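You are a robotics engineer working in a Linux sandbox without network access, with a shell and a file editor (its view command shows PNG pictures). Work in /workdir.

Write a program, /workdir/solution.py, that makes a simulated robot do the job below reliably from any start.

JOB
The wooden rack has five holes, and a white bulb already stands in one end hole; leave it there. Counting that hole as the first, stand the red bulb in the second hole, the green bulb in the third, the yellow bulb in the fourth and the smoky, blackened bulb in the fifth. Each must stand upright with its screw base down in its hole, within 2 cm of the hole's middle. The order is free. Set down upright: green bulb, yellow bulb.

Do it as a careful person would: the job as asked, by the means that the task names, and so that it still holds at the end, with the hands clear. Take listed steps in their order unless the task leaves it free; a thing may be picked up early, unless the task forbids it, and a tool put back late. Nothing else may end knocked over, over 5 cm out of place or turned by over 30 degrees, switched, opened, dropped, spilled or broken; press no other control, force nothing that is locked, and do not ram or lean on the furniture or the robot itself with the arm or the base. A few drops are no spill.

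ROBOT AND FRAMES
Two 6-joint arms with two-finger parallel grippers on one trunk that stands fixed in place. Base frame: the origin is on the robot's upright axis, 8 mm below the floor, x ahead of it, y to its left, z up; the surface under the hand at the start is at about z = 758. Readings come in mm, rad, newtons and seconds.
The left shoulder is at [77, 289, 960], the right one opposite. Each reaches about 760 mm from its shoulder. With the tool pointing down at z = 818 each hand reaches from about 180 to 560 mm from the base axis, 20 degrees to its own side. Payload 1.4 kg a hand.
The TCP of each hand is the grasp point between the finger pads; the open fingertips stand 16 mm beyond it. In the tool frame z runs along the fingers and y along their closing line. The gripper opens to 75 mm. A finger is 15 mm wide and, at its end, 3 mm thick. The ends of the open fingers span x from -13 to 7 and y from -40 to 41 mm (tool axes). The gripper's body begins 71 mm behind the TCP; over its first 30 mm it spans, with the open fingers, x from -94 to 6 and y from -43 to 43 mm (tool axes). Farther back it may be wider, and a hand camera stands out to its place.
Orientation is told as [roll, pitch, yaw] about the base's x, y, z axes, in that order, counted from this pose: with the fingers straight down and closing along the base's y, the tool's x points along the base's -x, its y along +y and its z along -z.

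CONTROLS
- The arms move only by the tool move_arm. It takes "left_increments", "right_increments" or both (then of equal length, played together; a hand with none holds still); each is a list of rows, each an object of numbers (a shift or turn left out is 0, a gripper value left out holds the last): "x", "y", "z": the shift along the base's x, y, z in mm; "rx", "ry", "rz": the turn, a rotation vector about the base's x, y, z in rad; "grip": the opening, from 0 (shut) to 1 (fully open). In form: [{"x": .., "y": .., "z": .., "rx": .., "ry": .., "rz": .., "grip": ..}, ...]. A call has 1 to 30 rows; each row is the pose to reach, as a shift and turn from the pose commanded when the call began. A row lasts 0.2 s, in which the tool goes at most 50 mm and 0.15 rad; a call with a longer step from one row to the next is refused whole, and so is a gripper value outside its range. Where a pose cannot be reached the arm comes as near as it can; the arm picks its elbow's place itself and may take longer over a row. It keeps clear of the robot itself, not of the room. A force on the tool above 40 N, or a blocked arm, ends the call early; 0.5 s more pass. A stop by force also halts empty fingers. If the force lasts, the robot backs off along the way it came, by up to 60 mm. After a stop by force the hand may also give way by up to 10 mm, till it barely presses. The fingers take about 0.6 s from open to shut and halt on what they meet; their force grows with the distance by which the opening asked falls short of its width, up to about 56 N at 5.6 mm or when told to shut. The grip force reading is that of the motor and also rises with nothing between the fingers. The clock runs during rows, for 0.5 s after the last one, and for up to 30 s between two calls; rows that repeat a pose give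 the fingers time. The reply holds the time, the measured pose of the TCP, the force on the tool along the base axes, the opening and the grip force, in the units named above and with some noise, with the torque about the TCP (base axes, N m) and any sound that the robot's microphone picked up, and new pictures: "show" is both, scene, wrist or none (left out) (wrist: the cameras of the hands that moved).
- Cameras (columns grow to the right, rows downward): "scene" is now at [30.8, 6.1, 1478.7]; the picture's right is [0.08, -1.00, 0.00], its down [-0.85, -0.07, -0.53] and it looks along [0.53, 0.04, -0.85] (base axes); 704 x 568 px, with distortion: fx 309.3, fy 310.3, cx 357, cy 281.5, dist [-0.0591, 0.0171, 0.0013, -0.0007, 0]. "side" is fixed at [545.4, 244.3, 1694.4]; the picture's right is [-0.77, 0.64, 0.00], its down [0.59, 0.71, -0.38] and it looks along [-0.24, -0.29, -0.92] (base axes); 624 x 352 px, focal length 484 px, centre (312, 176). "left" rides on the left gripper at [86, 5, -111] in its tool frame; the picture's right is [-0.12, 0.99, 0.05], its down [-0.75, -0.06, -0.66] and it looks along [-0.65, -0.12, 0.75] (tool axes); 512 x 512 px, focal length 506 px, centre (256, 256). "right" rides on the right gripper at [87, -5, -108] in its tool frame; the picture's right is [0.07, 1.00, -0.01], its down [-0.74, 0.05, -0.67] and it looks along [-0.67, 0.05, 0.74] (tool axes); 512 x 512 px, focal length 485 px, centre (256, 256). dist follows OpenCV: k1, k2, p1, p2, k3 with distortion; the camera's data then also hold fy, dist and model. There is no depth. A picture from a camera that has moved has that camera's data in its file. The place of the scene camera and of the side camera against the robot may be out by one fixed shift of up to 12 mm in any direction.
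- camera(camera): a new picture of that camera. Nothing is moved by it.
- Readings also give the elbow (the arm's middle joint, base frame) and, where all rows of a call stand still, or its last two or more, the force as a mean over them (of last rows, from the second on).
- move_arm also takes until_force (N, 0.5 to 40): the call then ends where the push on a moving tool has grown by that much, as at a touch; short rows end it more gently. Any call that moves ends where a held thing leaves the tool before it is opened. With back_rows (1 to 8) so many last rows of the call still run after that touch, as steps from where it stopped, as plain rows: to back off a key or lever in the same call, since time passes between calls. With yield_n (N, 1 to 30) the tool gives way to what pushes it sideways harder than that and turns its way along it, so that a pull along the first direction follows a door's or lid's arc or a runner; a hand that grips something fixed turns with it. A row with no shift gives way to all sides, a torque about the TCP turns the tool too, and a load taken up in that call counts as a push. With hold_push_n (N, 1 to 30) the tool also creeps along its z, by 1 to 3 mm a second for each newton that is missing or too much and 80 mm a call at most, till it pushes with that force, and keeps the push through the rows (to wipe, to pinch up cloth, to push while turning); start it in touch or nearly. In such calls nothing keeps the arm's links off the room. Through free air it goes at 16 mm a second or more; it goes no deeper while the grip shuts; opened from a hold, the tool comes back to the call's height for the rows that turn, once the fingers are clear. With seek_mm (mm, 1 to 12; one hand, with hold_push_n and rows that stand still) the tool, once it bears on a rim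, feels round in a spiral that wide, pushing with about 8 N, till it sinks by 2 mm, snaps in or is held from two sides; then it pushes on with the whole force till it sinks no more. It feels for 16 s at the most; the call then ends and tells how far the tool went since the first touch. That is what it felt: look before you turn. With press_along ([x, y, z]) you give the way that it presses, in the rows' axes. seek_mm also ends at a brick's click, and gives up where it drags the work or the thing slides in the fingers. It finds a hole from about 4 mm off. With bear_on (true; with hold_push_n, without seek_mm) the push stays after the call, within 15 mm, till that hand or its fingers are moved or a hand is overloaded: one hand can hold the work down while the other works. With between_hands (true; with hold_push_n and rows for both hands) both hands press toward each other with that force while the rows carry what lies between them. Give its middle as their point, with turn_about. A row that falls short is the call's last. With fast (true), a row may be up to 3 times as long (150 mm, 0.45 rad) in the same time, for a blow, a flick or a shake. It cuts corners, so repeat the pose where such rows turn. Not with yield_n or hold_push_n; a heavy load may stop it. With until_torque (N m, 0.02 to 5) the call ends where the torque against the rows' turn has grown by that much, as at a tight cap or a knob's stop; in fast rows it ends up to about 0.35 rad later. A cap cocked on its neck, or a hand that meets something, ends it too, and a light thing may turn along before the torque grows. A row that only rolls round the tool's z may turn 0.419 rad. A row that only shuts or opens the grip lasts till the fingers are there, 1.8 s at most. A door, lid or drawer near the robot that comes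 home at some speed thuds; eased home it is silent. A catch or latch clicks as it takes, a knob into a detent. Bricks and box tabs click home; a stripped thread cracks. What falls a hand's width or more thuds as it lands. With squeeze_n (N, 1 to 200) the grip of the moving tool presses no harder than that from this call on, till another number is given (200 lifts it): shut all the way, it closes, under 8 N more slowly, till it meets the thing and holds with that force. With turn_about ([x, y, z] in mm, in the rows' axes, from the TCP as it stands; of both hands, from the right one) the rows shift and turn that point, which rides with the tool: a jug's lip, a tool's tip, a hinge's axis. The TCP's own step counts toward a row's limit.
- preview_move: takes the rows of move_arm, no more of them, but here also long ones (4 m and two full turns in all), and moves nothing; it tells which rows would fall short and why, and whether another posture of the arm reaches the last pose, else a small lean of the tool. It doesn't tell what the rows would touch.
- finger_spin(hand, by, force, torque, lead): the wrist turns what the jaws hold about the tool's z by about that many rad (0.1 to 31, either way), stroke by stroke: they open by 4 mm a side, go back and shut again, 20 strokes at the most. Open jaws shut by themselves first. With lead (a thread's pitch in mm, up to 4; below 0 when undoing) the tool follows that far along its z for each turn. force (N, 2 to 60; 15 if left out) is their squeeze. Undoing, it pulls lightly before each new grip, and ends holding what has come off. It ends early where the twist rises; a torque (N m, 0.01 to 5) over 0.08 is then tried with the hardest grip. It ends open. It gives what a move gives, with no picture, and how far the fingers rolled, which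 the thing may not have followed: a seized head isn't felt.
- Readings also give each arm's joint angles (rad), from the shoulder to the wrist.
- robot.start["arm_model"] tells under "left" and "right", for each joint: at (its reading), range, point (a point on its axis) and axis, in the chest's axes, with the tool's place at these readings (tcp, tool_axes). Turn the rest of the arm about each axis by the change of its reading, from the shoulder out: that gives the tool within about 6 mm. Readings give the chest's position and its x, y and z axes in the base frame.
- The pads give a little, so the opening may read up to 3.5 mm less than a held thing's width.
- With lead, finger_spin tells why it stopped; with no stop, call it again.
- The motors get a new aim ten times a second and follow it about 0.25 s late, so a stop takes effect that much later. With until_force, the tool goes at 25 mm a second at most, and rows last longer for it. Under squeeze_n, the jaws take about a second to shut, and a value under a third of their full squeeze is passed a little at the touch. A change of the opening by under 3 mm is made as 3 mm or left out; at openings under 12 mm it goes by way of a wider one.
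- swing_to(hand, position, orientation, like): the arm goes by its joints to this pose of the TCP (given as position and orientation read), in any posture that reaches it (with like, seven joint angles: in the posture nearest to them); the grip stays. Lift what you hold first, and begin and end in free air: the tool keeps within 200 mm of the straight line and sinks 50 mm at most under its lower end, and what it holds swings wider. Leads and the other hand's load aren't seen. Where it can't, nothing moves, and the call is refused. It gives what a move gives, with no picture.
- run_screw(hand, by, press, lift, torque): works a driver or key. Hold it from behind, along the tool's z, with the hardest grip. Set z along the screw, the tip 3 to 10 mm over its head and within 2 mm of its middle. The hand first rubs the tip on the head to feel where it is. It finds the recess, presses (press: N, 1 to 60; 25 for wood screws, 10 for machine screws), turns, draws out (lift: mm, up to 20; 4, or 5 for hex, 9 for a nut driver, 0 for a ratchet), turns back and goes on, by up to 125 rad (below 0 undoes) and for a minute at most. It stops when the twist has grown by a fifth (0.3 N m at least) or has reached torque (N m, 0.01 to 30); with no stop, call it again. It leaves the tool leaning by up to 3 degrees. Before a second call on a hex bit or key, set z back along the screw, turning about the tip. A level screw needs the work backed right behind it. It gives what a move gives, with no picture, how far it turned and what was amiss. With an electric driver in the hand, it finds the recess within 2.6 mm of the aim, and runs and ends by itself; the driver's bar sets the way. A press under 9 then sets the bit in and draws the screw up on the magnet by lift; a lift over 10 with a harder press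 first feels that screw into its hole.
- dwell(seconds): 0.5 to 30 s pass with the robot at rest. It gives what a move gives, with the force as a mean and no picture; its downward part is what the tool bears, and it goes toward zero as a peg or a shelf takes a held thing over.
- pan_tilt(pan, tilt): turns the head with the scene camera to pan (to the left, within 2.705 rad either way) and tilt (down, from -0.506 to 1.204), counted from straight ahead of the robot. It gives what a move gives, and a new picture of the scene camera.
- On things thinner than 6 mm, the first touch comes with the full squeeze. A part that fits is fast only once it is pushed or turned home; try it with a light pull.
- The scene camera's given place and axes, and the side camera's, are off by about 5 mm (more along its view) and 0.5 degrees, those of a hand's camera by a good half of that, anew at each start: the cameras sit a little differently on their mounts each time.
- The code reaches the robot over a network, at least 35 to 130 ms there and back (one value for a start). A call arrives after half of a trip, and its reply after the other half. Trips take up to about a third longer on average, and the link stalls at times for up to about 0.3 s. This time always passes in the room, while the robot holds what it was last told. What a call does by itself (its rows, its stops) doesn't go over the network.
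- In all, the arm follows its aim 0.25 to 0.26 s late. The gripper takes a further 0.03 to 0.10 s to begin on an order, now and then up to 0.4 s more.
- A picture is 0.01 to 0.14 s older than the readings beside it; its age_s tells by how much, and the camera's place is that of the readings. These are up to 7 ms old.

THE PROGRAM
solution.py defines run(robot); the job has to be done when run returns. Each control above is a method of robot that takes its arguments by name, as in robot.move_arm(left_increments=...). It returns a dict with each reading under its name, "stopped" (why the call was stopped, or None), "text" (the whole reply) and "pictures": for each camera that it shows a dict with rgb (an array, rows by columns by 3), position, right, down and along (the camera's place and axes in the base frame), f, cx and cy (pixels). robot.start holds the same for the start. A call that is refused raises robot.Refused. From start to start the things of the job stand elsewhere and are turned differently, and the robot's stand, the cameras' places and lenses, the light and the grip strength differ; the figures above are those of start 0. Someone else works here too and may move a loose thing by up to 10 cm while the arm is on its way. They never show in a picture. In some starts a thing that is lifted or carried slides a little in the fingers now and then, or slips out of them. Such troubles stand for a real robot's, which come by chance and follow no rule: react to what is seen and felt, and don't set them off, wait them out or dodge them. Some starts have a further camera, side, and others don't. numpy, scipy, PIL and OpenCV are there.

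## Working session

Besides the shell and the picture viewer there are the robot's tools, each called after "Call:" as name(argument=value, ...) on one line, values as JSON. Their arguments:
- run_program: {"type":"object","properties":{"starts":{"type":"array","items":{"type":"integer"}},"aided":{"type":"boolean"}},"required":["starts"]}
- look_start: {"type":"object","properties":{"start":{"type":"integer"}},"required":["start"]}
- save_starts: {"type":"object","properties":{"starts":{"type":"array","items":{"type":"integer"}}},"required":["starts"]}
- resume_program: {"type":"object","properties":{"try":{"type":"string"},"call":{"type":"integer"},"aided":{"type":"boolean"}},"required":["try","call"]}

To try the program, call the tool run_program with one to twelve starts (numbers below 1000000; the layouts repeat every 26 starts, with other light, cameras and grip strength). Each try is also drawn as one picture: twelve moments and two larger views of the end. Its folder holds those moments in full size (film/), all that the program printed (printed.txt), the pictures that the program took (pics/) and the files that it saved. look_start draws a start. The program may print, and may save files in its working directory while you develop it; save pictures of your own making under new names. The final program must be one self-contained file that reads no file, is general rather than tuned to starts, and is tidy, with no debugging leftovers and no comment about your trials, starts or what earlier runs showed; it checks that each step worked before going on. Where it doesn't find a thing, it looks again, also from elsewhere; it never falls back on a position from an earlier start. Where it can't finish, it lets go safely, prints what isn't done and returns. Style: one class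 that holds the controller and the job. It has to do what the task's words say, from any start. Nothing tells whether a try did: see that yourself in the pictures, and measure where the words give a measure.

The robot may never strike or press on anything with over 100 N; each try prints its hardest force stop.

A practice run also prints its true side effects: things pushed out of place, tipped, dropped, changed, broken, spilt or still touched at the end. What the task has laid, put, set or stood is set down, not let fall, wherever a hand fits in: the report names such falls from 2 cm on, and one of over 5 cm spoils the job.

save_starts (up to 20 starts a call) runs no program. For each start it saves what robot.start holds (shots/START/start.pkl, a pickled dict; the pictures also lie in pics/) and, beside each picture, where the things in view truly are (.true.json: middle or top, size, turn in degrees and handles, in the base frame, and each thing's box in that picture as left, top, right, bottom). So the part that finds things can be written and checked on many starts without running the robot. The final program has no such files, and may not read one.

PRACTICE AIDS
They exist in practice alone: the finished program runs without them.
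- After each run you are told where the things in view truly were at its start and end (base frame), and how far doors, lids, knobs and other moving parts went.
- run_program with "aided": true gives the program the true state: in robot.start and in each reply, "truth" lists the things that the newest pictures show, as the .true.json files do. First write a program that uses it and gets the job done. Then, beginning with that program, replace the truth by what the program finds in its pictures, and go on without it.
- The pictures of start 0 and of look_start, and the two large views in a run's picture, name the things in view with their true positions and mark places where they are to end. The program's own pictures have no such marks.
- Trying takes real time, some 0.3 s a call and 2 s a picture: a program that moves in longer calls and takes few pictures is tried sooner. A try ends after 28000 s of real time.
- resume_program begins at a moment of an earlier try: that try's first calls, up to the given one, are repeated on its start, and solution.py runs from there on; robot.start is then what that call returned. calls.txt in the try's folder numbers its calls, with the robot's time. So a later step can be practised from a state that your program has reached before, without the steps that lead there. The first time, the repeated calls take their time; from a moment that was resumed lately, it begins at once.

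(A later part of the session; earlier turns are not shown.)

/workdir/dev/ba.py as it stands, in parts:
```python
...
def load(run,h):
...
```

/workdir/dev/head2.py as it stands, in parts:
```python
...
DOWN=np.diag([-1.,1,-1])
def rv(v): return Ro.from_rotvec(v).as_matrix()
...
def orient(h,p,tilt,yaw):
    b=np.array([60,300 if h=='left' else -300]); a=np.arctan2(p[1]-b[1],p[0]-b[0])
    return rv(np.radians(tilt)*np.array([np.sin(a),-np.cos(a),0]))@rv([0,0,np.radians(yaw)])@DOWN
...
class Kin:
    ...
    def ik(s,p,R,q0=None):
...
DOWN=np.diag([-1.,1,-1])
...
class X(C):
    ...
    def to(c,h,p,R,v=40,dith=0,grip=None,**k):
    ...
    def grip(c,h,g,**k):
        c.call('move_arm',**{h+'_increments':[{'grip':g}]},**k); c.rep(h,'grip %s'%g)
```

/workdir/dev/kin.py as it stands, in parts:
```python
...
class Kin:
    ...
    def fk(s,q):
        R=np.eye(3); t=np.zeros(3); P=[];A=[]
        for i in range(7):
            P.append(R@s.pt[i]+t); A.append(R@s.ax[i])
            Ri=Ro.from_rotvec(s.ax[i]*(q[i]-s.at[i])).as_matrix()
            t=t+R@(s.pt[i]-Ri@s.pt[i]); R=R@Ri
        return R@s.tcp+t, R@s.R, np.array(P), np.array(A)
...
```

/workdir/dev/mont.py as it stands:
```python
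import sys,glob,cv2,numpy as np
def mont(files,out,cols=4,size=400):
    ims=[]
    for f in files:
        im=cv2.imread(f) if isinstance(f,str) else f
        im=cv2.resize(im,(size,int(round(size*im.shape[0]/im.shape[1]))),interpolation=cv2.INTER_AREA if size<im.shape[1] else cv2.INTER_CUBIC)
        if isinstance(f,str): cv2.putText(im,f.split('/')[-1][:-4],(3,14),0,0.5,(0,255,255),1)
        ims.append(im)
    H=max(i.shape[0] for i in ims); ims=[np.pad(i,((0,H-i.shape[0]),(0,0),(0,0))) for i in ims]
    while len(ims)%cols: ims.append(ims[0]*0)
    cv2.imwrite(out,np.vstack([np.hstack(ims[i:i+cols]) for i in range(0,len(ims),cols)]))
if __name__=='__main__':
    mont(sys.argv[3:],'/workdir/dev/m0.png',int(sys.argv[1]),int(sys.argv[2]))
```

```bash
cd /workdir && head -34 runs/005_start0/printed.txt; python3 dev/mont.py 6 320 $(ls runs/005_start0/pics/*_right.png | sed -n '3p;5,7p;9,11p;14,16p;17,22p;24,31p')
```

```text
to [ 250.  470. 1020.] ik 0.0 err [ 1.3 -0.2 -1.7] [-3.1, -2.8, -3.3] 74.9 0.0  | [398.0, -77.0, 810.0] 0 rack [504.0, -15.0, 773.0] 
to [375.2 -88.  966.9] ik 0.0 err [ 1.6 -2.4 -2.2] [4.5, 4.6, 1.6] 74.9 0.0  | [398.0, -77.0, 810.0] 0 rack [504.0, -15.0, 773.0] 
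to [375.2 -88.  886.9] ik 0.0 err [0.7 0.5 0.6] [-0.1, -0.1, -0.1] 74.9 0.0  | [398.0, -77.0, 810.0] 0 rack [504.0, -15.0, 773.0] 
to [386.6 -82.5 859.7] ik 0.0 err [ 0.4 -0.   1.9] [-0.7, -0.6, -0.2] 74.9 0.1  | [398.0, -77.0, 810.0] 0 rack [504.0, -15.0, 773.0] 
to [398.  -77.  832.5] ik 0.0 err [-0.7 -0.7 -1.1] [-0.7, -1.0, -0.5] 74.9 0.1  | [398.0, -77.0, 810.0] 0 rack [504.0, -15.0, 773.0] 
grip 0 [-2.3, -1.3, 1.5] 57.0 16.4  | [397.0, -77.0, 810.0] 0 rack [504.0, -15.0, 773.0] 
to [398.  -77.  962.5] ik 0.0 err [ 0.7 -0.7 -7.4] [-0.3, -1.0, -3.1] 56.7 14.9  | [399.0, -74.0, 929.0] 0 rack [504.0, -15.0, 773.0] 
to [510.5 -83.  960.5] ik 0.0 err [-2.8 -1.5  2.9] [-8.3, -6.0, -3.9] 56.3 16.1  | [509.0, -76.0, 943.0] 2 rack [504.0, -15.0, 773.0] 
to [510.5 -83.  885.5] ik 0.0 err [-1.2 -0.2 -1. ] [0.5, 0.9, -0.2] 56.3 16.8  | [510.0, -77.0, 862.0] 1 rack [504.0, -15.0, 773.0] 
to [510.5 -83.  868.5] ik 0.0 err [-1.   0.3 -2.9] [1.3, 0.7, 1.0] 56.3 16.9  | [510.0, -76.0, 844.0] 1 rack [504.0, -15.0, 773.0] 
to [510.5 -83.  858.5] ik 0.0 err [-0.9 -0.8  1.9] [-3.5, -1.6, 0.7] 56.3 15.9  | [509.0, -76.0, 840.0] 1 rack [504.0, -15.0, 773.0] 
to [510.5 -83.  850.5] ik 0.0 err [ 0.4 -0.2  9.8] [0.5, -0.1, 2.9] 56.3 16.6  | [510.0, -75.0, 840.0] 1 rack [504.0, -15.0, 773.0] 
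to [510.5 -83.  842.5] ik 0.0 err [ 0.8  2.6 16.6] [-5.0, -2.0, 5.3] 56.7 17.0  | [511.0, -74.0, 840.0] 1 rack [504.0, -15.0, 773.0] 
to [510.5 -83.  835.5] ik 0.0 err [ 4.2  5.4 23.4] [-0.3, 1.5, 8.1] 56.7 16.9  | [514.0, -71.0, 840.0] 2 rack [504.0, -15.0, 773.0] 
grip 1 [1.6, 1.6, 2.2] 74.5 0.2  | [488.0, -190.0, 839.0] 168 rack [504.0, -15.0, 773.0] 
to [487.7 -94.  894.9] ik 0.0 err [ 3.   0.5 -5.2] [3.8, 3.4, -0.8] 74.5 0.0  | [452.0, -307.0, 781.0] 78 rack [504.0, -15.0, 773.0] 
to [487.7 -94.  974.9] ik 0.0 err [-1.7 -2.3 -9.4] [-2.8, -1.4, -3.5] 74.5 0.1  | [452.0, -307.0, 781.0] 78 rack [504.0, -15.0, 773.0] 
to [ 299.9 -178.8  966.9] ik 0.0 err [ 3.5 -0.3 -2.1] [4.0, 3.4, 2.0] 74.5 0.1  | [324.0, -171.0, 810.0] 0 rack [504.0, -15.0, 773.0] 
to [ 299.9 -178.8  886.9] ik 0.0 err [-0.7  0.4 -1.4] [-1.0, -2.1, 0.2] 74.5 0.1  | [324.0, -171.0, 810.0] 0 rack [504.0, -15.0, 773.0] 
to [ 311.9 -174.9  859.7] ik 0.0 err [-1.   0.6 -1.3] [0.0, 0.6, 0.2] 74.5 0.1  | [324.0, -171.0, 810.0] 0 rack [504.0, -15.0, 773.0] 
to [ 324.  -171.   832.5] ik 0.0 err [-1.3 -0.9 -1.3] [0.2, 0.0, -1.6] 74.5 0.1  | [324.0, -171.0, 810.0] 0 rack [504.0, -15.0, 773.0] 
grip 0 [-0.4, 0.4, 0.2] 57.7 16.3  | [320.0, -169.0, 810.0] 3 rack [504.0, -15.0, 773.0] 
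to [ 324.  -171.   962.5] ik 0.0 err [-0.8 -0.3 -6.2] [0.0, -0.8, -3.6] 57.7 16.1  | [321.0, -168.0, 931.0] 3 rack [504.0, -15.0, 773.0] 
to [ 520.  -151.   960.5] ik 0.0 err [-2.2  3.4  0.3] [-7.8, -2.8, -3.5] 57.7 15.9  | [516.0, -138.0, 945.0] 3 rack [504.0, -15.0, 773.0] 
to [ 520.  -151.   885.5] ik 0.0 err [-0.7  0.3 -1. ] [2.8, 1.2, 1.6] 57.7 16.3  | [517.0, -142.0, 869.0] 3 rack [504.0, -15.0, 773.0] 
to [ 520.  -151.   868.5] ik 0.0 err [-1.   0.7 -0.6] [1.8, 1.0, -1.3] 57.7 15.6  | [517.0, -143.0, 853.0] 3 rack [504.0, -15.0, 773.0] 
to [ 520.  -151.   858.5] ik 0.0 err [-0.7 -0.3  0.7] [-0.5, -0.9, 0.5] 57.7 16.1  | [516.0, -143.0, 844.0] 3 rack [504.0, -15.0, 773.0] 
to [ 520.  -151.   850.5] ik 0.0 err [0.8 0.7 4.6] [1.4, 0.4, 2.4] 57.7 16.1  | [518.0, -143.0, 840.0] 3 rack [504.0, -15.0, 773.0] 
to [ 520.  -151.   842.5] ik 0.0 err [ 0.3  0.1 11.7] [-2.1, -0.2, 3.8] 57.7 15.8  | [518.0, -143.0, 840.0] 3 rack [504.0, -15.0, 773.0] 
to [ 520.  -151.   835.5] ik 0.0 err [ 1.3  0.2 18.3] [-2.9, -1.1, 7.2] 57.4 16.5  | [519.0, -143.0, 840.0] 3 rack [504.0, -15.0, 773.0] 
grip 1 [-1.9, -0.1, 3.0] 74.5 0.1  | [439.0, -261.0, 792.0] 100 rack [504.0, -15.0, 773.0] 
to [ 495.9 -158.8  894.9] ik 0.0 err [ 2.6  0.4 -3.6] [3.3, 0.2, -0.8] 74.5 0.1  | [400.0, -289.0, 782.0] 77 rack [504.0, -15.0, 773.0] 
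to [ 495.9 -158.8  974.9] ik 0.0 err [ 2.3 -1.5 -8.5] [-0.9, 0.1, -3.3] 74.5 0.1  | [400.0, -289.0, 782.0] 77 rack [504.0, -15.0, 773.0] 
clock: 81.8
```

View /workdir/dev/m0.png

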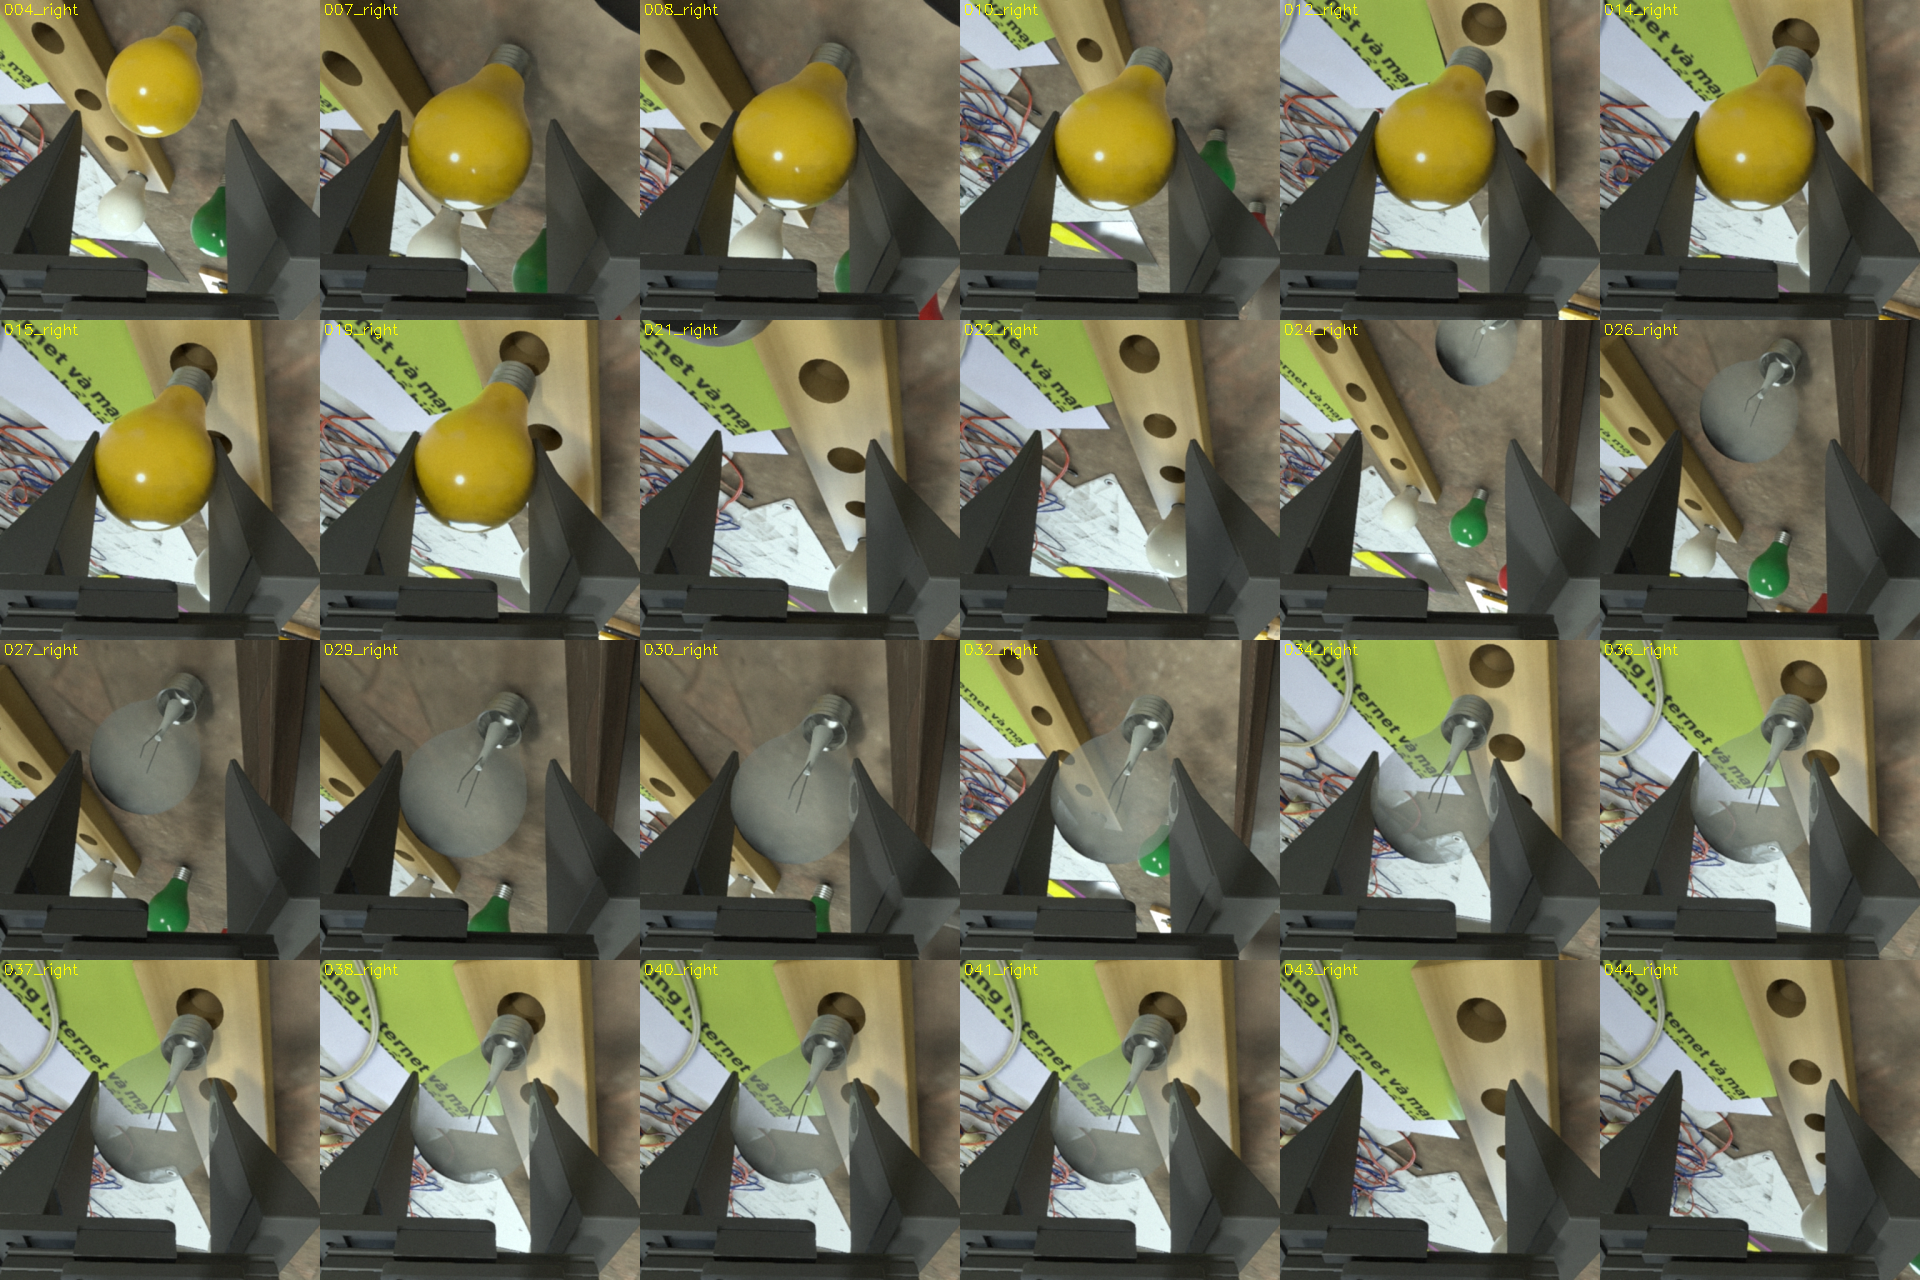

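```bash
cd /workdir && cat dev/head2.py > solution.py && cat >> solution.py <<'E'
def run(robot):
    c=X(robot); c.b='yellow bulb'
    c.to('left',[250,470,1020],DOWN)
    h='right'
    g=np.array(c.T[c.b]['centre'])+[0,0,22.5]; hole=np.array([510.5,-83]); goal=np.r_[hole,766+74.5]
    R=orient(h,goal,25,75)
    c.to(h,g-R[:,2]*60+[0,0,80],R)
    c.to(h,g-R[:,2]*60,R,dith=1)
    c.to(h,g-R[:,2]*30,R,v=10,dith=1)
    c.to(h,g,R,v=8,dith=1)
    c.grip(h,0,squeeze_n=30,show='both')
    c.to(h,g+[0,0,130],R,v=20)
    c.to(h,goal+[0,0,120],R,v=25)
    cor=np.array([0,-7,0.])
    for off in ([0,0],[1.5,0],[0,1.5],[3,0],[0,3],[-3,0],[0,-3],[0,5],[-5,0]):
        print('OFF',off)
        for i in range(3):
            c.to(h,goal+cor+[0,0,30],R,v=10,dith=1)
            e=hole+off-np.array(c.T[c.b]['centre'][:2])
            if abs(e).max()<=0.5: break
            cor[:2]+=e
        for z in (18,10,0): c.to(h,goal+cor+[0,0,z],R,v=3,dith=0.7)
    c.to(h,goal+cor+[0,0,30],R,v=10)
    c.to(h,goal+[0,0,130],R,v=25)
    print('RANDOM',len(c.log))
    rng=np.random.default_rng(0); n=0
    while n<70:
        p=rng.uniform([280,-400,980],[600,50,1080]); R=orient(h,p,rng.uniform(0,45),rng.uniform(-40,100))
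        R=rv(np.r_[rng.normal(0,.15,2),0])@R
        if c.K[h].ik(p,R)[1]>0.2 or c.K[h].ik(p+[25,0,25],R)[1]>0.2: continue
        try: c.to(h,p,R); n+=1
        except robot.Refused as e: print(e)
    pickle.dump(c.log,open('log.pkl','wb'))
    print(' '*2000)
E
```

```text
(no output)
```

Call:
run_program(starts=[0], aided=true)

```text
start 0: the program ran to its end; ended at 340 s after 132 calls; force stops 0; side effects: yellow bulb is still touched; picture: runs/006_start0/film.png
truly, at the start (base frame, mm): red bulb middle [307.0, 280.0, 810.0], turned -74.0 degrees; wooden bulb rack middle [504.0, -15.0, 773.0], turned -84.0 degrees; green bulb middle [373.0, 122.0, 810.0], turned -7.0 degrees; yellow bulb middle [398.0, -77.0, 810.0], turned -87.0 degrees; blackened bulb middle [324.0, -171.0, 810.0], turned 79.0 degrees; empty hole of the bulb rack top [517.0, -151.0, 766.0], turned -84.0 degrees; white bulb middle [491.0, 120.0, 818.0], turned -27.0 degrees; taped-off cord end middle [659.0, 122.0, 761.0], turned 98.0 degrees
truly, at the end (base frame, mm): red bulb middle [307.0, 280.0, 810.0], turned -74.0 degrees; wooden bulb rack middle [505.0, -15.0, 773.0], turned -84.0 degrees; green bulb middle [373.0, 122.0, 810.0], turned -7.0 degrees; yellow bulb middle [318.0, -13.0, 995.0], turned -122.0 degrees; blackened bulb middle [324.0, -171.0, 810.0], turned 79.0 degrees; empty hole of the bulb rack top [518.0, -150.0, 766.0], turned -84.0 degrees; white bulb middle [491.0, 120.0, 818.0], turned -27.0 degrees; test clamp lid middle [368.0, 612.0, 794.0], turned to -0.0 degrees (shut 0.0, open 100.0)
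truly, parts that move: test clamp lid turns from 0 (shut) to 100 (open) degrees: -0 at the start, -0 to -0 on the way, -0 at the end
[4.0, 2.2, 3.1] 56.0 26.6  | [409.0, -262.0, 1050.0] 32 rack [505.0, -15.0, 773.0] 
to [ 461.6 -240.4 1025.6] ik 0.0 err [-0.   1.   2.5] [3.3, 0.3, 4.0] 56.0 25.9  | [468.0, -228.0, 1012.0] 35 rack [505.0, -15.0, 773.0] 
to [ 332.  -267.8 1048.1] ik 0.0 err [ 0.3  0.2 -1.5] [2.2, 0.2, 2.5] 56.0 26.3  | [338.0, -261.0, 1022.0] 17 rack [505.0, -15.0, 773.0] 
to [ 313.9  -15.1 1015.7] ik 0.0 err [-1.1 -2.8  0.6] [-3.2, -5.5, -4.0] 56.0 26.4  | [318.0, -13.0, 995.0] 18 rack [505.0, -15.0, 773.0]
```

```bash
cd /workdir && sed -n '6,/RANDOM/p' runs/006_start0/printed.txt | sed 's/ik 0.0//; s/\.0//g; s/  */ /g'; tail -3 runs/006_start0/printed.txt | cut -c1-200
```

```text
grip 0 [-0.8, -0.1, 0.3] 56.3 25.3 | [396, -77, 810] 2 rack [504, -15, 773] 
to [398. -77. 962.5] err [ 0.8 -0.3 -6.9] [4.5, 2.8, -1.8] 56.3 25.7 | [398, -75, 931] 1 rack [504, -15, 773] 
to [510.5 -83. 960.5] err [-2.4 -1.4 3. ] [-8.9, -5.2, -3.8] 56.3 25.7 | [508, -77, 943] 2 rack [504, -15, 773] 
OFF [0, 0]
to [510.5 -90. 870.5] err [-0.9 0.3 -1.7] [1.5, 0.8, -0.8] 56.3 25.9 | [509, -85, 848] 1 rack [504, -15, 773] 
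to [512. -88. 870.5] err [-0.8 0.3 -0.1] [-3.8, -3, -0.8] 56.3 25.6 | [511, -83, 851] 2 rack [504, -15, 773] 
to [512. -88. 858.5] err [-0.3 -0.6 0.4] [-1.6, -0.7, 0.3] 56.3 25.7 | [511, -83, 840] 2 rack [504, -15, 773] 
to [512. -88. 850.5] err [1.8 0.6 7.7] [1.2, -0.3, 3.4] 56.3 25.2 | [513, -82, 839] 2 rack [504, -15, 773] 
to [512. -88. 840.5] err [ 1.3 1. 16.3] [-2, -0.5, 6] 56.3 26 | [513, -82, 839] 3 rack [504, -15, 773] 
OFF [1.5, 0]
to [512. -88. 870.5] err [-0.7 -1.2 -5.3] [-3, -1.6, 0.7] 56.3 25.2 | [511, -84, 846] 1 rack [504, -15, 773] 
to [513. -87. 870.5] err [-1.5 -0.8 -3.8] [-3.1, -1.3, -0.5] 56.3 25.7 | [511, -83, 847] 1 rack [504, -15, 773] 
to [514. -87. 870.5] err [-1.6 -1.5 -3.4] [-1.4, -1.2, -1.6] 56.3 26.1 | [512, -83, 848] 1 rack [504, -15, 773] 
to [514. -87. 858.5] err [-0.5 -0.5 0.1] [-0.7, 0.2, 1.5] 56.3 25.4 | [513, -82, 839] 1 rack [504, -15, 773] 
to [514. -87. 850.5] err [0.8 1. 7.5] [0.3, 0.1, 2.9] 56.3 26.2 | [515, -81, 839] 2 rack [504, -15, 773] 
to [514. -87. 840.5] err [ 1.1 1.6 16.7] [-3.3, -2.2, 5.2] 56.3 26 | [515, -80, 839] 3 rack [504, -15, 773] 
OFF [0, 1.5]
to [514. -87. 870.5] err [-1.8 -0.6 -3.8] [-1.2, -0.2, -1.4] 56.3 26 | [512, -83, 847] 1 rack [504, -15, 773] 
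to [512.5 -85.5 870.5] err [-2.6 -1.7 -4.6] [-0.6, -0.4, -0.5] 56.3 25.5 | [509, -81, 846] 1 rack [504, -15, 773] 
to [514. -86. 870.5] err [-1.2 -0.5 -2.1] [0.8, 0.1, -0.4] 56.3 25.6 | [513, -82, 849] 1 rack [504, -15, 773] 
to [511.5 -85.5 858.5] err [ 0.2 -0.6 0.3] [-0.1, -0.2, 0.2] 56.3 26 | [511, -81, 839] 1 rack [504, -15, 773] 
to [511.5 -85.5 850.5] err [ 1. -0.3 7.2] [-1.3, -0.3, 2.2] 56.3 26.1 | [512, -80, 839] 2 rack [504, -15, 773] 
to [511.5 -85.5 840.5] err [ 1.8 -0.2 17. ] [1.2, 1.6, 8.3] 56.3 25.8 | [513, -80, 839] 2 rack [504, -15, 773] 
OFF [3, 0]
to [511.5 -85.5 870.5] err [-1.4 -0.7 -3.4] [-4.3, -2.3, -0.9] 56.3 25.3 | [510, -82, 847] 1 rack [504, -15, 773] 
to [515. -86.5 870.5] err [ 0.4 0.7 -0.2] [1.5, 0.8, -0.4] 56.3 28 | [516, -80, 852] 4 rack [504, -15, 773] 
to [512.5 -89.5 870.5] err [-1.4 -0.8 -4.7] [-0.9, -0.4, -1.1] 56.3 27.6 | [512, -84, 848] 4 rack [504, -15, 773] 
to [514. -88.5 858.5] err [-0.9 -0.8 -0.2] [-2.2, -0.7, 0.9] 56.3 28 | [514, -84, 841] 4 rack [504, -15, 773] 
to [514. -88.5 850.5] err [1.6 1.5 6.1] [-1.6, -1.7, 2.6] 56.3 27.9 | [517, -82, 839] 5 rack [504, -15, 773] 
to [514. -88.5 840.5] err [ 2.4 0.9 15.2] [-1.7, -1.6, 5.6] 56.3 28.4 | [517, -82, 839] 5 rack [504, -15, 773] 
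OFF [0, 3]
to [514. -88.5 870.5] err [-1.7 0.3 -4.8] [-0.1, 0.8, -0.5] 56.3 28.1 | [512, -83, 847] 4 rack [504, -15, 773] 
to [512.5 -85.5 870.5] err [-0.9 -0.7 -4.1] [3.6, 1.2, 0.8] 56.3 28.1 | [512, -81, 848] 4 rack [504, -15, 773] 
to [511. -84.5 870.5] err [-1.3 0.4 -3.5] [-1, 0.5, -0.6] 56.3 28.4 | [510, -80, 848] 4 rack [504, -15, 773] 
to [511. -84.5 858.5] err [-0.9 -0.1 0.3] [-1, -0.9, 0] 56.3 28 | [510, -80, 840] 4 rack [504, -15, 773] 
to [511. -84.5 850.5] err [0.9 1.6 7. ] [-2, -1.5, 1.9] 56.3 28.1 | [513, -78, 840] 5 rack [504, -15, 773] 
to [511. -84.5 840.5] err [ 1.3 1.2 16.4] [-1.4, 0.6, 6.6] 56.3 28 | [513, -78, 840] 5 rack [504, -15, 773] 
OFF [-3, 0]
to [511. -84.5 870.5] err [-1.2 0.2 -3.9] [-3.7, -1.4, -0.8] 56.3 28.5 | [510, -78, 849] 4 rack [504, -15, 773] 
to [508.5 -89.5 870.5] err [-0.2 -0.4 -4.4] [2.7, 1.4, -0.9] 56.3 28.4 | [508, -84, 848] 4 rack [504, -15, 773] 
to [508. -88.5 870.5] err [-1. -1.2 -4. ] [-1.5, -1, -1.1] 56.3 28.1 | [507, -85, 848] 4 rack [504, -15, 773] 
to [508.5 -86.5 858.5] err [-0.2 0.1 -0.2] [-4.2, -2.2, -0.4] 56.3 28.4 | [509, -82, 840] 4 rack [504, -15, 773] 
to [508.5 -86.5 850.5] err [2.9 0.3 5.5] [2.2, 1.7, 3.5] 56.3 27.9 | [512, -81, 839] 5 rack [504, -15, 773] 
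to [508.5 -86.5 840.5] err [ 3. 0.6 15.5] [-1.9, -0.1, 5.6] 56.3 28 | [512, -80, 839] 5 rack [504, -15, 773] 
OFF [0, -3]
to [508.5 -86.5 870.5] err [-0.9 0.9 -4.8] [-0.1, 0.7, -0.8] 56.3 28.4 | [508, -82, 847] 4 rack [504, -15, 773] 
to [511. -90.5 870.5] err [-1.3 -0.7 -3.3] [-1.1, -1.3, -1.2] 56.3 28 | [510, -86, 849] 4 rack [504, -15, 773] 
to [511. -90.5 858.5] err [ 0.1 -0.1 0.3] [-0.4, -0.1, -1] 56.3 28.4 | [511, -85, 841] 4 rack [504, -15, 773] 
to [511. -90.5 850.5] err [1.8 0.8 6.7] [-0.7, -0.5, 1.2] 56.3 27.8 | [513, -84, 839] 5 rack [505, -15, 773] 
to [511. -90.5 840.5] err [ 1.8 1.5 14.7] [-1.8, -0.5, 5] 56.3 27.9 | [513, -83, 839] 5 rack [505, -15, 773] 
OFF [0, 5]
to [511. -90.5 870.5] err [-1.3 0.9 -3.9] [-3, -0.9, -0.4] 56.3 28.3 | [510, -85, 849] 5 rack [505, -15, 773] 
to [511.5 -83.5 870.5] err [-0.5 0.2 -2.4] [-0.8, -1.2, 0.1] 56.3 28 | [512, -80, 850] 5 rack [505, -15, 773] 
to [510. -81.5 870.5] err [-1.9 -0. -3.9] [-0.4, -0.4, -0.8] 56.3 28.2 | [509, -77, 849] 5 rack [505, -15, 773] 
to [511.5 -82.5 858.5] err [-0.7 0.3 -0.7] [2.6, 2.1, 2.1] 56.3 27.9 | [511, -77, 840] 5 rack [505, -15, 773] 
to [511.5 -82.5 850.5] err [-0.3 0.5 7.4] [-1, -0.7, 3.1] 56.3 27.8 | [511, -77, 840] 5 rack [505, -15, 773] 
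to [511.5 -82.5 840.5] err [ 4.5 3.2 15.7] [0.8, 2, 6] 56.3 28.1 | [517, -74, 841] 6 rack [505, -15, 773] 
OFF [-5, 0]
to [511.5 -82.5 870.5] err [-0.1 -1. -3.8] [-0.1, 0.2, 0] 56.3 28.6 | [511, -79, 848] 5 rack [505, -15, 773] 
to [506. -86.5 870.5] err [-0.6 -0.1 -4.1] [-1.4, -0.8, -1.1] 56.3 28 | [505, -82, 847] 5 rack [505, -15, 773] 
to [506.5 -87.5 870.5] err [-2. -0.4 -4.7] [-1, -1.2, -1.6] 56.3 28.4 | [504, -83, 847] 5 rack [505, -15, 773] 
to [508. -87.5 858.5] err [ 0.1 1.3 -0.3] [-1.9, -0.4, -0.5] 56.3 27.9 | [508, -82, 841] 5 rack [505, -15, 773] 
to [508. -87.5 850.5] err [1.1 1.3 1.2] [1.1, 1.1, 0.6] 56.3 27.6 | [509, -82, 834] 5 rack [505, -15, 773] 
to [508. -87.5 840.5] err [-0.5 1.1 -1.6] [-1.2, 0, -1.2] 56.3 27.6 | [508, -82, 821] 4 rack [505, -15, 773] 
to [508. -87.5 870.5] err [ -0.3 0.4 -10.5] [0.2, 0.1, -2.1] 56.3 27.8 | [507, -82, 841] 4 rack [505, -15, 773] 
to [510.5 -83. 970.5] err [ 1.4 -0.5 -2.2] [-6.5, -5.7, -4.6] 56.3 28.8 | [514, -78, 950] 4 rack [505, -15, 773] 
RANDOM 63
to [ 332.  -267.8 1048.1] ik 0.0 err [ 0.3  0.2 -1.5] [2.2, 0.2, 2.5] 56.0 26.3  | [338.0, -261.0, 1022.0] 17 rack [505.0, -15.0, 773.0] 
to [ 313.9  -15.1 1015.7] ik 0.0 err [-1.1 -2.8  0.6] [-3.2, -5.5, -4.0] 56.0 26.4  | [318.0, -13.0, 995.0] 18 rack [505.0, -15.0, 773.0] 
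                                                                                                                                                                                                        
```

```bash
cd /workdir && cat > dev/fitk.py <<'E'
import sys; sys.path.insert(0,'dev')
from kin import *
from scipy.optimize import least_squares
np.set_printoptions(suppress=True,precision=2,linewidth=200)
log=pickle.load(open('runs/006_start0/log.pkl','rb')); st=log[0][2]; h='right'
k=Kin(st['arm_model'][h],np.array(st['chest position']))
D=[]
for i in range(63,len(log)):
    r=log[i][2]; t=[x for x in r['truth'] if x['name']=='yellow bulb'][0]
    D.append((np.array(r[h+'_joint angles']),np.array(t['centre']),t['tilt'],np.array(log[i-1][2][h+'_joint angles'])))
J=[0,1,3,4,5,6]
def grav(q):
    p,R,P,A=k.fk(q); M=[((P[1]+P[3])/2,1.2,1),((P[3]+P[4])/2,.9,3),(P[5],.45,4),(P[6],.35,5),((P[6]+p)/2,.8,6)]
    return np.array([sum(m*9.81e-3*A[j]@np.cross(c-P[j],[0,0,-1]) for c,m,l in M if l>=j) for j in range(7)])
G=np.array([grav(d[0]) for d in D]); Q=np.array([d[0] for d in D]); print(G.mean(0),G.std(0))
S=np.sign(Q-np.array([d[3] for d in D]))
def fit(use):
    def res(x,raw=False):
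        r=[]
        for i,(q,c,t,_) in enumerate(D):
            d=np.zeros(7); d[J]=x[:6]
            if 'g' in use: d[J]+=x[9:15]*G[i,J]
            if 's' in use: d[J]+=x[15:21]*(q-Q.mean(0))[J]
            if 'b' in use: d[J]+=x[21:27]*S[i,J]
            if 'G' in use: d[J]+=x[33:39]*np.tanh(G[i,J]/0.02)
            p,R,_,_=k.fk(q+d); p=p+R@x[6:9]
            if 'T' in use: p=p+x[27:30]*100
            if 'R' in use: p=p+np.cross(x[30:33],p-k.pt[0])
            r.append(p-c)
        return np.array(r) if raw else np.r_[np.ravel(r),x[:6],x[9:]]
    s=least_squares(res,np.zeros(39)); r=res(s.x,True); x=s.x
    print(use,'rms',r.std(0),'off',np.degrees(x[:6]),'c',x[6:9],*[f'\n     {n} {v}' for n,v in (('g',np.degrees(x[9:15])),('s',x[15:21]*100),('b',np.degrees(x[21:27])),('T',x[27:30]*100),('R',np.degrees(x[30:33])),('G',np.degrees(x[33:39]))) if n in use])
    return r
for u in ['','g','s','b','G','T','TR','gG','gs','gsbGTR']: r=fit(u)
print(r.T.round(1))
E
python3 dev/fitk.py
```

```text
[ 0.    6.48  0.    6.25  1.24 -0.    0.01] [0.   2.34 0.   0.31 0.29 0.15 0.06]
 rms [1.38 2.29 1.74] off [ 0.14  0.42  0.11  0.72  0.33 -0.15] c [ 0.13  0.66 18.3 ]
g rms [1.44 2.22 1.47] off [ 0.16  0.52 -3.4   1.48  0.46  0.01] c [-0.18  0.89 20.46] 
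     g [ -0.    -0.02   0.49   0.04   1.75 -21.35]
s rms [0.96 1.17 1.47] off [ 0.2   1.25 -0.83  1.49  0.54 -0.17] c [ 0.48  1.17 17.06] 
     s [-1.98 -0.98  0.36  0.11 -2.21  0.5 ]
b rms [1.06 1.65 1.61] off [ 0.15  0.52 -0.34  1.38  0.4  -0.09] c [-0.14  0.96 19.62] 
     b [-0.27 -0.05  0.01 -0.12 -0.09  0.44]
G rms [1.36 2.27 1.74] off [0.14 0.21 0.07 0.42 0.36 0.09] c [-0.36  0.58 18.33] 
     G [-0.    0.21  0.07  0.42  0.06 -0.94]
T rms [0.64 1.11 1.43] off [ 0.15  0.02 -0.09  2.06  0.79  0.02] c [ 0.6   0.88 14.53] 
     T [ 7.01  3.93 -4.  ]
TR rms [0.62 1.07 0.86] off [-1.44  0.8  -0.05  2.24  0.71  0.04] c [ 0.35  1.02 14.33] 
     T [ 8.61  3.11 -4.46] 
     R [-0.23 -0.99  1.57]
gG rms [1.44 2.21 1.47] off [ 0.15  0.27 -1.71  0.75  0.45  0.11] c [-0.17  0.8  20.42] 
     g [ -0.    -0.02   0.5    0.03   2.12 -20.69] 
     G [-0.    0.27 -1.71  0.75 -0.07 -0.01]
gs rms [0.86 1.17 1.47] off [ 0.2  -0.85 -0.91  0.33  0.55 -0.04] c [ 1.07  1.17 18.26] 
     g [ 0.    0.23  0.11  0.43  1.24 -4.13] 
     s [-1.98 -3.4   0.26  0.96 -1.54 -0.47]
gsbGTR rms [0.5  0.77 0.74] off [-6.37 -0.41  1.16  0.91  0.7  -0.04] c [ 0.78  1.22 13.94] 
     g [-0.    0.18 -0.28  0.1   0.69  0.62] 
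     s [ 0.25 -2.35 -0.68 -0.64  1.06 -1.29] 
     b [-0.13 -0.06 -0.02 -0.03 -0.06 -0.14] 
     T [ 8.47  2.18 -4.48] 
     R [-0.34 -1.06  6.52] 
     G [-0.   -0.41  1.16  0.91  0.06 -0.23]
[[-0.5  0.3 -0.1 -0.4  0.   0.4  0.2  0.4  0.7  0.4  0.1  0.7  0.3  0.7  0.5  1.3  1.2 -0.  -0.4 -0.1  0.2  0.  -0.4 -0.5 -0.7  0.3 -0.1 -0.1 -0.6 -0.4 -0.  -0.  -0.2 -0.3 -0.1 -1.   0.5 -0.3  0.1
   0.3 -0.3 -0.8 -0.3  0.1  0.3 -0.3 -0.1  0.4  0.6 -0.  -0.9 -0.2  0.1 -0.3 -0.   0.4  0.2 -0.5  0.   0.4  0.9 -0.6 -0.6  0.3  0.5  0.   0.2 -0.3  0.2 -1.7]
 [-1.1 -1.  -0.7 -1.4  0.5 -1.6 -0.2 -0.5  0.1 -1.5  0.4  0.1 -1.1  1.   1.  -0.3  0.5  0.6  0.7  0.  -0.9 -0.2 -0.4  0.6  0.5 -2.1  0.8 -0.4  1.3 -0.4  0.2  0.2  0.8 -0.3  0.1  1.4 -0.2 -0.1  0.5
  -0.2  0.4 -0.2  0.2  1.4  0.3 -0.5  0.3  0.4 -0.1 -0.   0.8 -0.4 -0.6  1.2  0.6 -0.2  0.7  0.7 -0.5 -0.7  1.  -1.6  1.  -0.  -0.4 -1.2 -1.   0.5  0.4  1. ]
 [ 0.5  2.   1.9  1.   0.9  0.   1.5  1.   1.6 -0.   1.6  0.2  0.3  0.4  1.3  0.9  0.8  0.6 -0.3  0.   0.1 -0.  -0.2 -0.5 -0.1 -0.8  0.1 -1.1 -1.1 -0.  -0.8 -0.6 -0.2  0.   0.  -0.9 -0.6 -0.3 -0.1
  -0.3  0.2 -0.7 -1.3 -1.1 -0.4 -0.5  0.  -0.3 -0.1  0.1 -1.  -0.1  0.1 -1.2 -0.   0.1  0.5  0.  -0.5 -0.3  0.2 -0.3  0.  -0.4 -1.1  0.1  0.1  0.4 -1.1 -0.2]]
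```

```bash
cd /workdir && cat > dev/fitk2.py <<'E'
exec(open('dev/fitk.py').read().split('def fit')[0])
def fit(use):
    def res(x,raw=False):
        r=[]
        for i,(q,c,t,_) in enumerate(D):
            d=np.zeros(7)
            if 'j' in use: d[J]=x[:6]
            p,R,_,_=k.fk(q+d)
            if 'R' in use: R=Ro.from_rotvec(x[8:11]).as_matrix()@R
            a=np.r_[x[6:8],1]; a/=np.linalg.norm(a)
            r.append(np.degrees(np.arccos(-(R@a)[2]))-t)
        return np.array(r) if raw else np.r_[r,x[:6]*3,x[8:]*3]
    s=least_squares(res,np.r_[np.zeros(6),.3,.3,0,0,0]); r=res(s.x,True); x=s.x
    print(use,r.std(),np.degrees(x[:6]),x[6:8],np.degrees(x[8:])); return r
for u in['','j','R','jR']: r=fit(u)
print(r.round(1))
print([log[i][2]['right_finger_gap'] for i in range(63,len(log))])
E
python3 dev/fitk2.py
cat > dev/chk.py <<'E'
import sys; sys.path.insert(0,'dev')
from ba import *
log=pickle.load(open('runs/005_start0/log.pkl','rb')); h='right'
for n,a,r in log[2:15]:
    c=r['pictures'][h]; hsv=cv2.cvtColor(c['rgb'],cv2.COLOR_RGB2HSV)
    m=((hsv[...,0]>17)&(hsv[...,0]<30)&(hsv[...,1]>170)).astype(np.uint8); m=cv2.morphologyEx(m,cv2.MORPH_OPEN,np.ones((7,7)))
    ct=max(cv2.findContours(m,0,1)[0],key=len)[:,0].astype(float)
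    d=np.c_[(ct-255.5)/c['f'],np.ones(len(ct))]; d/=np.linalg.norm(d,axis=1)[:,None]; best=None
    for it in range(500):
        w=np.linalg.lstsq(d[np.random.choice(len(d),3,False)],np.ones(3),rcond=None)[0]; ang=np.arccos(np.clip(d@w/np.linalg.norm(w),-1,1))-np.arccos(1/np.linalg.norm(w)); inl=abs(ang)<1.2/500
        if best is None or inl.sum()>best.sum(): best=inl
    w=np.linalg.lstsq(d[best],np.ones(best.sum()),rcond=None)[0]; al=np.arccos(1/np.linalg.norm(w))+1/500; P=w/np.linalg.norm(w)*29.5/np.sin(al)
    W=c['position']+np.c_[c['right'],c['down'],c['along']]@P; Rt=Ro.from_euler('xyz',r[h+'_orientation']).as_matrix()@DOWN
    t=[x for x in r['truth'] if x['name']=='yellow bulb'][0]
    print(best.sum(),'tool',Rt.T@(W-r[h+'_position']),'world',W,'true',np.add(t['centre'],[0,0,22.5]),'tcp',r[h+'_position'],'cam',Rt.T@(c['position']-r[h+'_position']))
E
python3 dev/chk.py
```

```text
[ 0.    6.48  0.    6.25  1.24 -0.    0.01] [0.   2.34 0.   0.31 0.29 0.15 0.06]
 1.2764180813714219 [0. 0. 0. 0. 0. 0.] [0.41 0.18] [0. 0. 0.]
j 1.1078674360856469 [-0.    0.56  0.56  0.56  1.74  0.02] [0.37 0.2 ] [0. 0. 0.]
R 1.1716348526474962 [0. 0. 0. 0. 0. 0.] [0.37 0.2 ] [-1.82  0.99 -0.  ]
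jR 1.0903613195278565 [-0.    0.82  0.82  0.82  1.58  0.01] [0.37 0.2 ] [-0.02 -0.89 -0.  ]
[-3.4 -2.6 -3.1 -1.9  2.2 -1.5  1.8 -0.2 -0.9 -1.2  1.6 -1.7 -1.6  0.3 -0.5 -2.2 -0.3 -0.2 -0.   0.3  0.  -0.5  0.8  1.2  0.4  0.4  0.7  1.1  0.2 -0.3 -0.7 -0.3  0.9 -1.  -0.1  0.4 -0.7 -0.3 -0.6
  0.8  1.2 -0.3 -0.2  0.8  1.2  0.5  0.1  1.2  0.8  1.5  0.5  0.2 -0.1  1.2  1.5  0.3  0.7  0.8 -0.1  0.9 -0.9  0.2 -0.3 -0.   0.6  0.1 -0.5  0.6 -0.2  0.5]
[56.3, 56.3, 56.3, 56.0, 56.0, 56.0, 56.0, 56.0, 56.0, 56.0, 56.0, 56.0, 56.0, 56.0, 56.0, 56.0, 56.0, 56.0, 56.0, 56.0, 56.0, 56.0, 56.0, 56.0, 56.0, 56.0, 56.0, 56.0, 56.0, 56.0, 56.0, 56.0, 56.0, 56.0, 56.0, 56.0, 56.0, 56.0, 56.0, 56.0, 56.0, 56.0, 56.0, 56.0, 56.0, 56.0, 56.0, 56.0, 56.0, 56.0, 56.0, 56.0, 56.0, 56.0, 56.0, 56.0, 56.0, 56.0, 56.0, 56.0, 56.0, 56.0, 56.0, 56.0, 56.0, 56.0, 56.0, 56.0, 56.0, 56.0]
182 tool [  7.8  29.7 144.8] world [399.8 -52.6 822.6] true [398.  -77.  832.5] tcp [371.0, -86.8, 963.7] cam [  87.3   -3.1 -108.1]
206 tool [-8.6  0.  63.3] world [396.  -63.6 833.5] true [398.  -77.  832.5] tcp [368.8, -85.5, 887.0] cam [  87.2   -3.5 -108.1]
204 tool [-7.9 -0.1 36.4] world [396.3 -65.5 832.6] true [398.  -77.  832.5] tcp [379.7, -80.7, 862.3] cam [  87.1   -3.2 -108.2]
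232 tool [-8.7 -1.   6. ] world [395.6 -66.5 831.9] true [398.  -77.  832.5] tcp [390.3, -75.4, 834.0] cam [  87.1   -3.6 -108.2]
211 tool [-8.5  0.9  7.3] world [395.7 -65.3 831. ] true [397.  -77.  832.5] tcp [391.6, -75.0, 834.9] cam [  87.1   -3.2 -108.3]
205 tool [-11.9   1.9   9.4] world [397.9 -61.1 949.9] true [399.  -74.  951.5] tcp [393.1, -74.7, 955.1] cam [  87.    -3.2 -108. ]
184 tool [-10.4   1.3   8.9] world [509.4 -67.4 963. ] true [509.  -76.  965.5] tcp [504.5, -79.4, 967.8] cam [  87.    -3.5 -108.1]
234 tool [-10.3   1.2   8. ] world [509.4 -66.9 884.2] true [510.  -77.  884.5] tcp [504.8, -78.5, 888.3] cam [  86.9   -3.6 -108.4]
242 tool [-9.9  1.7  7.9] world [509.1 -67.  865.9] true [510.  -76.  866.5] tcp [505.2, -78.3, 870.2] cam [  87.    -3.1 -108.2]
261 tool [-10.    1.7   7.9] world [508.9 -67.4 861.2] true [509.  -76.  862.5] tcp [504.9, -78.9, 865.4] cam [  86.8   -3.3 -108.2]
248 tool [-10.3   1.6   8. ] world [510.1 -66.5 860.8] true [510.  -75.  862.5] tcp [505.8, -78.2, 864.9] cam [  86.8   -3.3 -108.5]
193 tool [-9.6  1.6  7.3] world [510.9 -65.1 860.4] true [511.  -74.  862.5] tcp [507.1, -76.0, 864.0] cam [  87.2   -3.2 -108.2]
178 tool [-11.4   1.4   8. ] world [514.9 -60.7 860.3] true [514.  -71.  862.5] tcp [510.1, -73.4, 863.7] cam [  86.7   -3.2 -108.3]
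```

```bash
cd /workdir && python3 - <<'E'
import cv2,numpy as np
a=cv2.imread('runs/003_start12/pics/076_left.png')[160:260,175:285]
b=cv2.imread('runs/005_start0/pics/014_right.png')[20:170,210:375]
c=cv2.imread('runs/005_start0/pics/036_right.png')[25:195,210:397]
d=cv2.imread('runs/002_start11/pics/003_scene.png')[230:360,310:453]
cv2.imwrite('dev/m0.png',np.hstack([cv2.resize(x,(495,450),interpolation=cv2.INTER_CUBIC) for x in (a,b,c,d)]))
E
cat > dev/prof.py <<'E'
import sys,json; sys.path.insert(0,'dev')
from ba import *
for f in ('076','075'):
    im=cv2.imread(f'runs/003_start12/pics/{f}_left.png')[...,::-1].astype(np.float32); c=json.load(open(f'runs/003_start12/pics/{f}_left.json'))
    k=4; big=cv2.resize(im,None,fx=k,fy=k,interpolation=cv2.INTER_CUBIC)
    m=((big[...,0]-big[...,1])/(big[...,0]+big[...,1]+1)>0.28).astype(np.uint8)
    ct=(max(cv2.findContours(m,0,1)[0],key=len)[:,0]+.5)/k-.5
    d=np.c_[(ct-255.5)/c['f'],np.ones(len(ct))]; d/=np.linalg.norm(d,axis=1)[:,None]
    up=d[ct[:,1]>ct[:,1].max()-np.ptp(ct[:,0])*.55]
    w=np.linalg.lstsq(up,np.ones(len(up)),rcond=None)[0]; al=np.arccos(1/np.linalg.norm(w)); P=w/np.linalg.norm(w)*29.3/np.sin(al)
    Rc=np.c_[c['right'],c['down'],c['along']]; ax=Rc.T@[0,0,-1]
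    print(P,ax,np.degrees(np.arccos(ax@P/np.linalg.norm(P))))
    n=np.cross(ax,P); n/=np.linalg.norm(n); m_=np.cross(n,ax); X=d*((P@m_)/(d@m_))[:,None]-P
    hh,rr=X@ax,X@n
    print([(h,round(float(np.ptp(rr[abs(hh-h)<.15])/2),1),round(float(np.sqrt(max(0,29.3**2-h*h))),1)) for h in range(-28,50,4) if (abs(hh-h)<.15).any()],hh.max())
    H,Rr=np.meshgrid(np.arange(40,80,.1),np.arange(-20,20,.1),indexing='ij'); Q=P+H[...,None]*ax+Rr[...,None]*n; uv=(255.5+c['f']*Q[...,:2]/Q[...,2:]).astype(np.float32)
    o=cv2.remap(im,uv[...,0],uv[...,1],cv2.INTER_CUBIC)[...,::-1].copy(); o[::50,::4]=(0,255,255); o[::4,::50]=(0,255,255)
    cv2.imwrite(f'dev/p{f}.png',cv2.resize(o,None,fx=1.5,fy=1.5))
E
python3 dev/prof.py
```

```text
[ -6.3  41.3 203.3] [-0.1 -1.   0.2] 87.29729632943656
[(-28, 9.7, 8.6), (-24, 17.0, 16.8), (-20, 21.6, 21.4), (-16, 24.9, 24.5), (-12, 27.1, 26.7), (-8, 28.6, 28.2), (-4, 29.4, 29.0), (0, 29.5, 29.3), (4, 29.5, 29.0), (8, 28.5, 28.2), (12, 26.4, 26.7), (16, 24.9, 24.5), (20, 23.3, 21.4), (24, 21.0, 16.8), (28, 18.8, 8.6), (32, 17.3, 0.0), (36, 16.1, 0.0), (40, 14.8, 0.0), (44, 13.9, 0.0), (48, 13.2, 0.0)] 52.954786504998715
[-10.2  48.4 252. ] [-0.1 -1.   0.2] 86.7821373671135
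[(-28, 9.5, 8.6), (-24, 16.9, 16.8), (-20, 21.5, 21.4), (-16, 24.7, 24.5), (-12, 27.0, 26.7), (-8, 28.5, 28.2), (-4, 29.3, 29.0), (0, 29.4, 29.3), (4, 29.4, 29.0), (8, 28.3, 28.2), (12, 26.4, 26.7), (16, 24.7, 24.5), (20, 23.0, 21.4), (24, 20.9, 16.8), (28, 18.7, 8.6), (32, 16.9, 0.0), (36, 15.9, 0.0), (40, 14.8, 0.0), (44, 13.8, 0.0), (48, 13.2, 0.0)] 52.76592186158799[ WARN:0@0.244] global loadsave.cpp:1063 imwrite_ Unsupported depth image for selected encoder is fallbacked to CV_8U.
```

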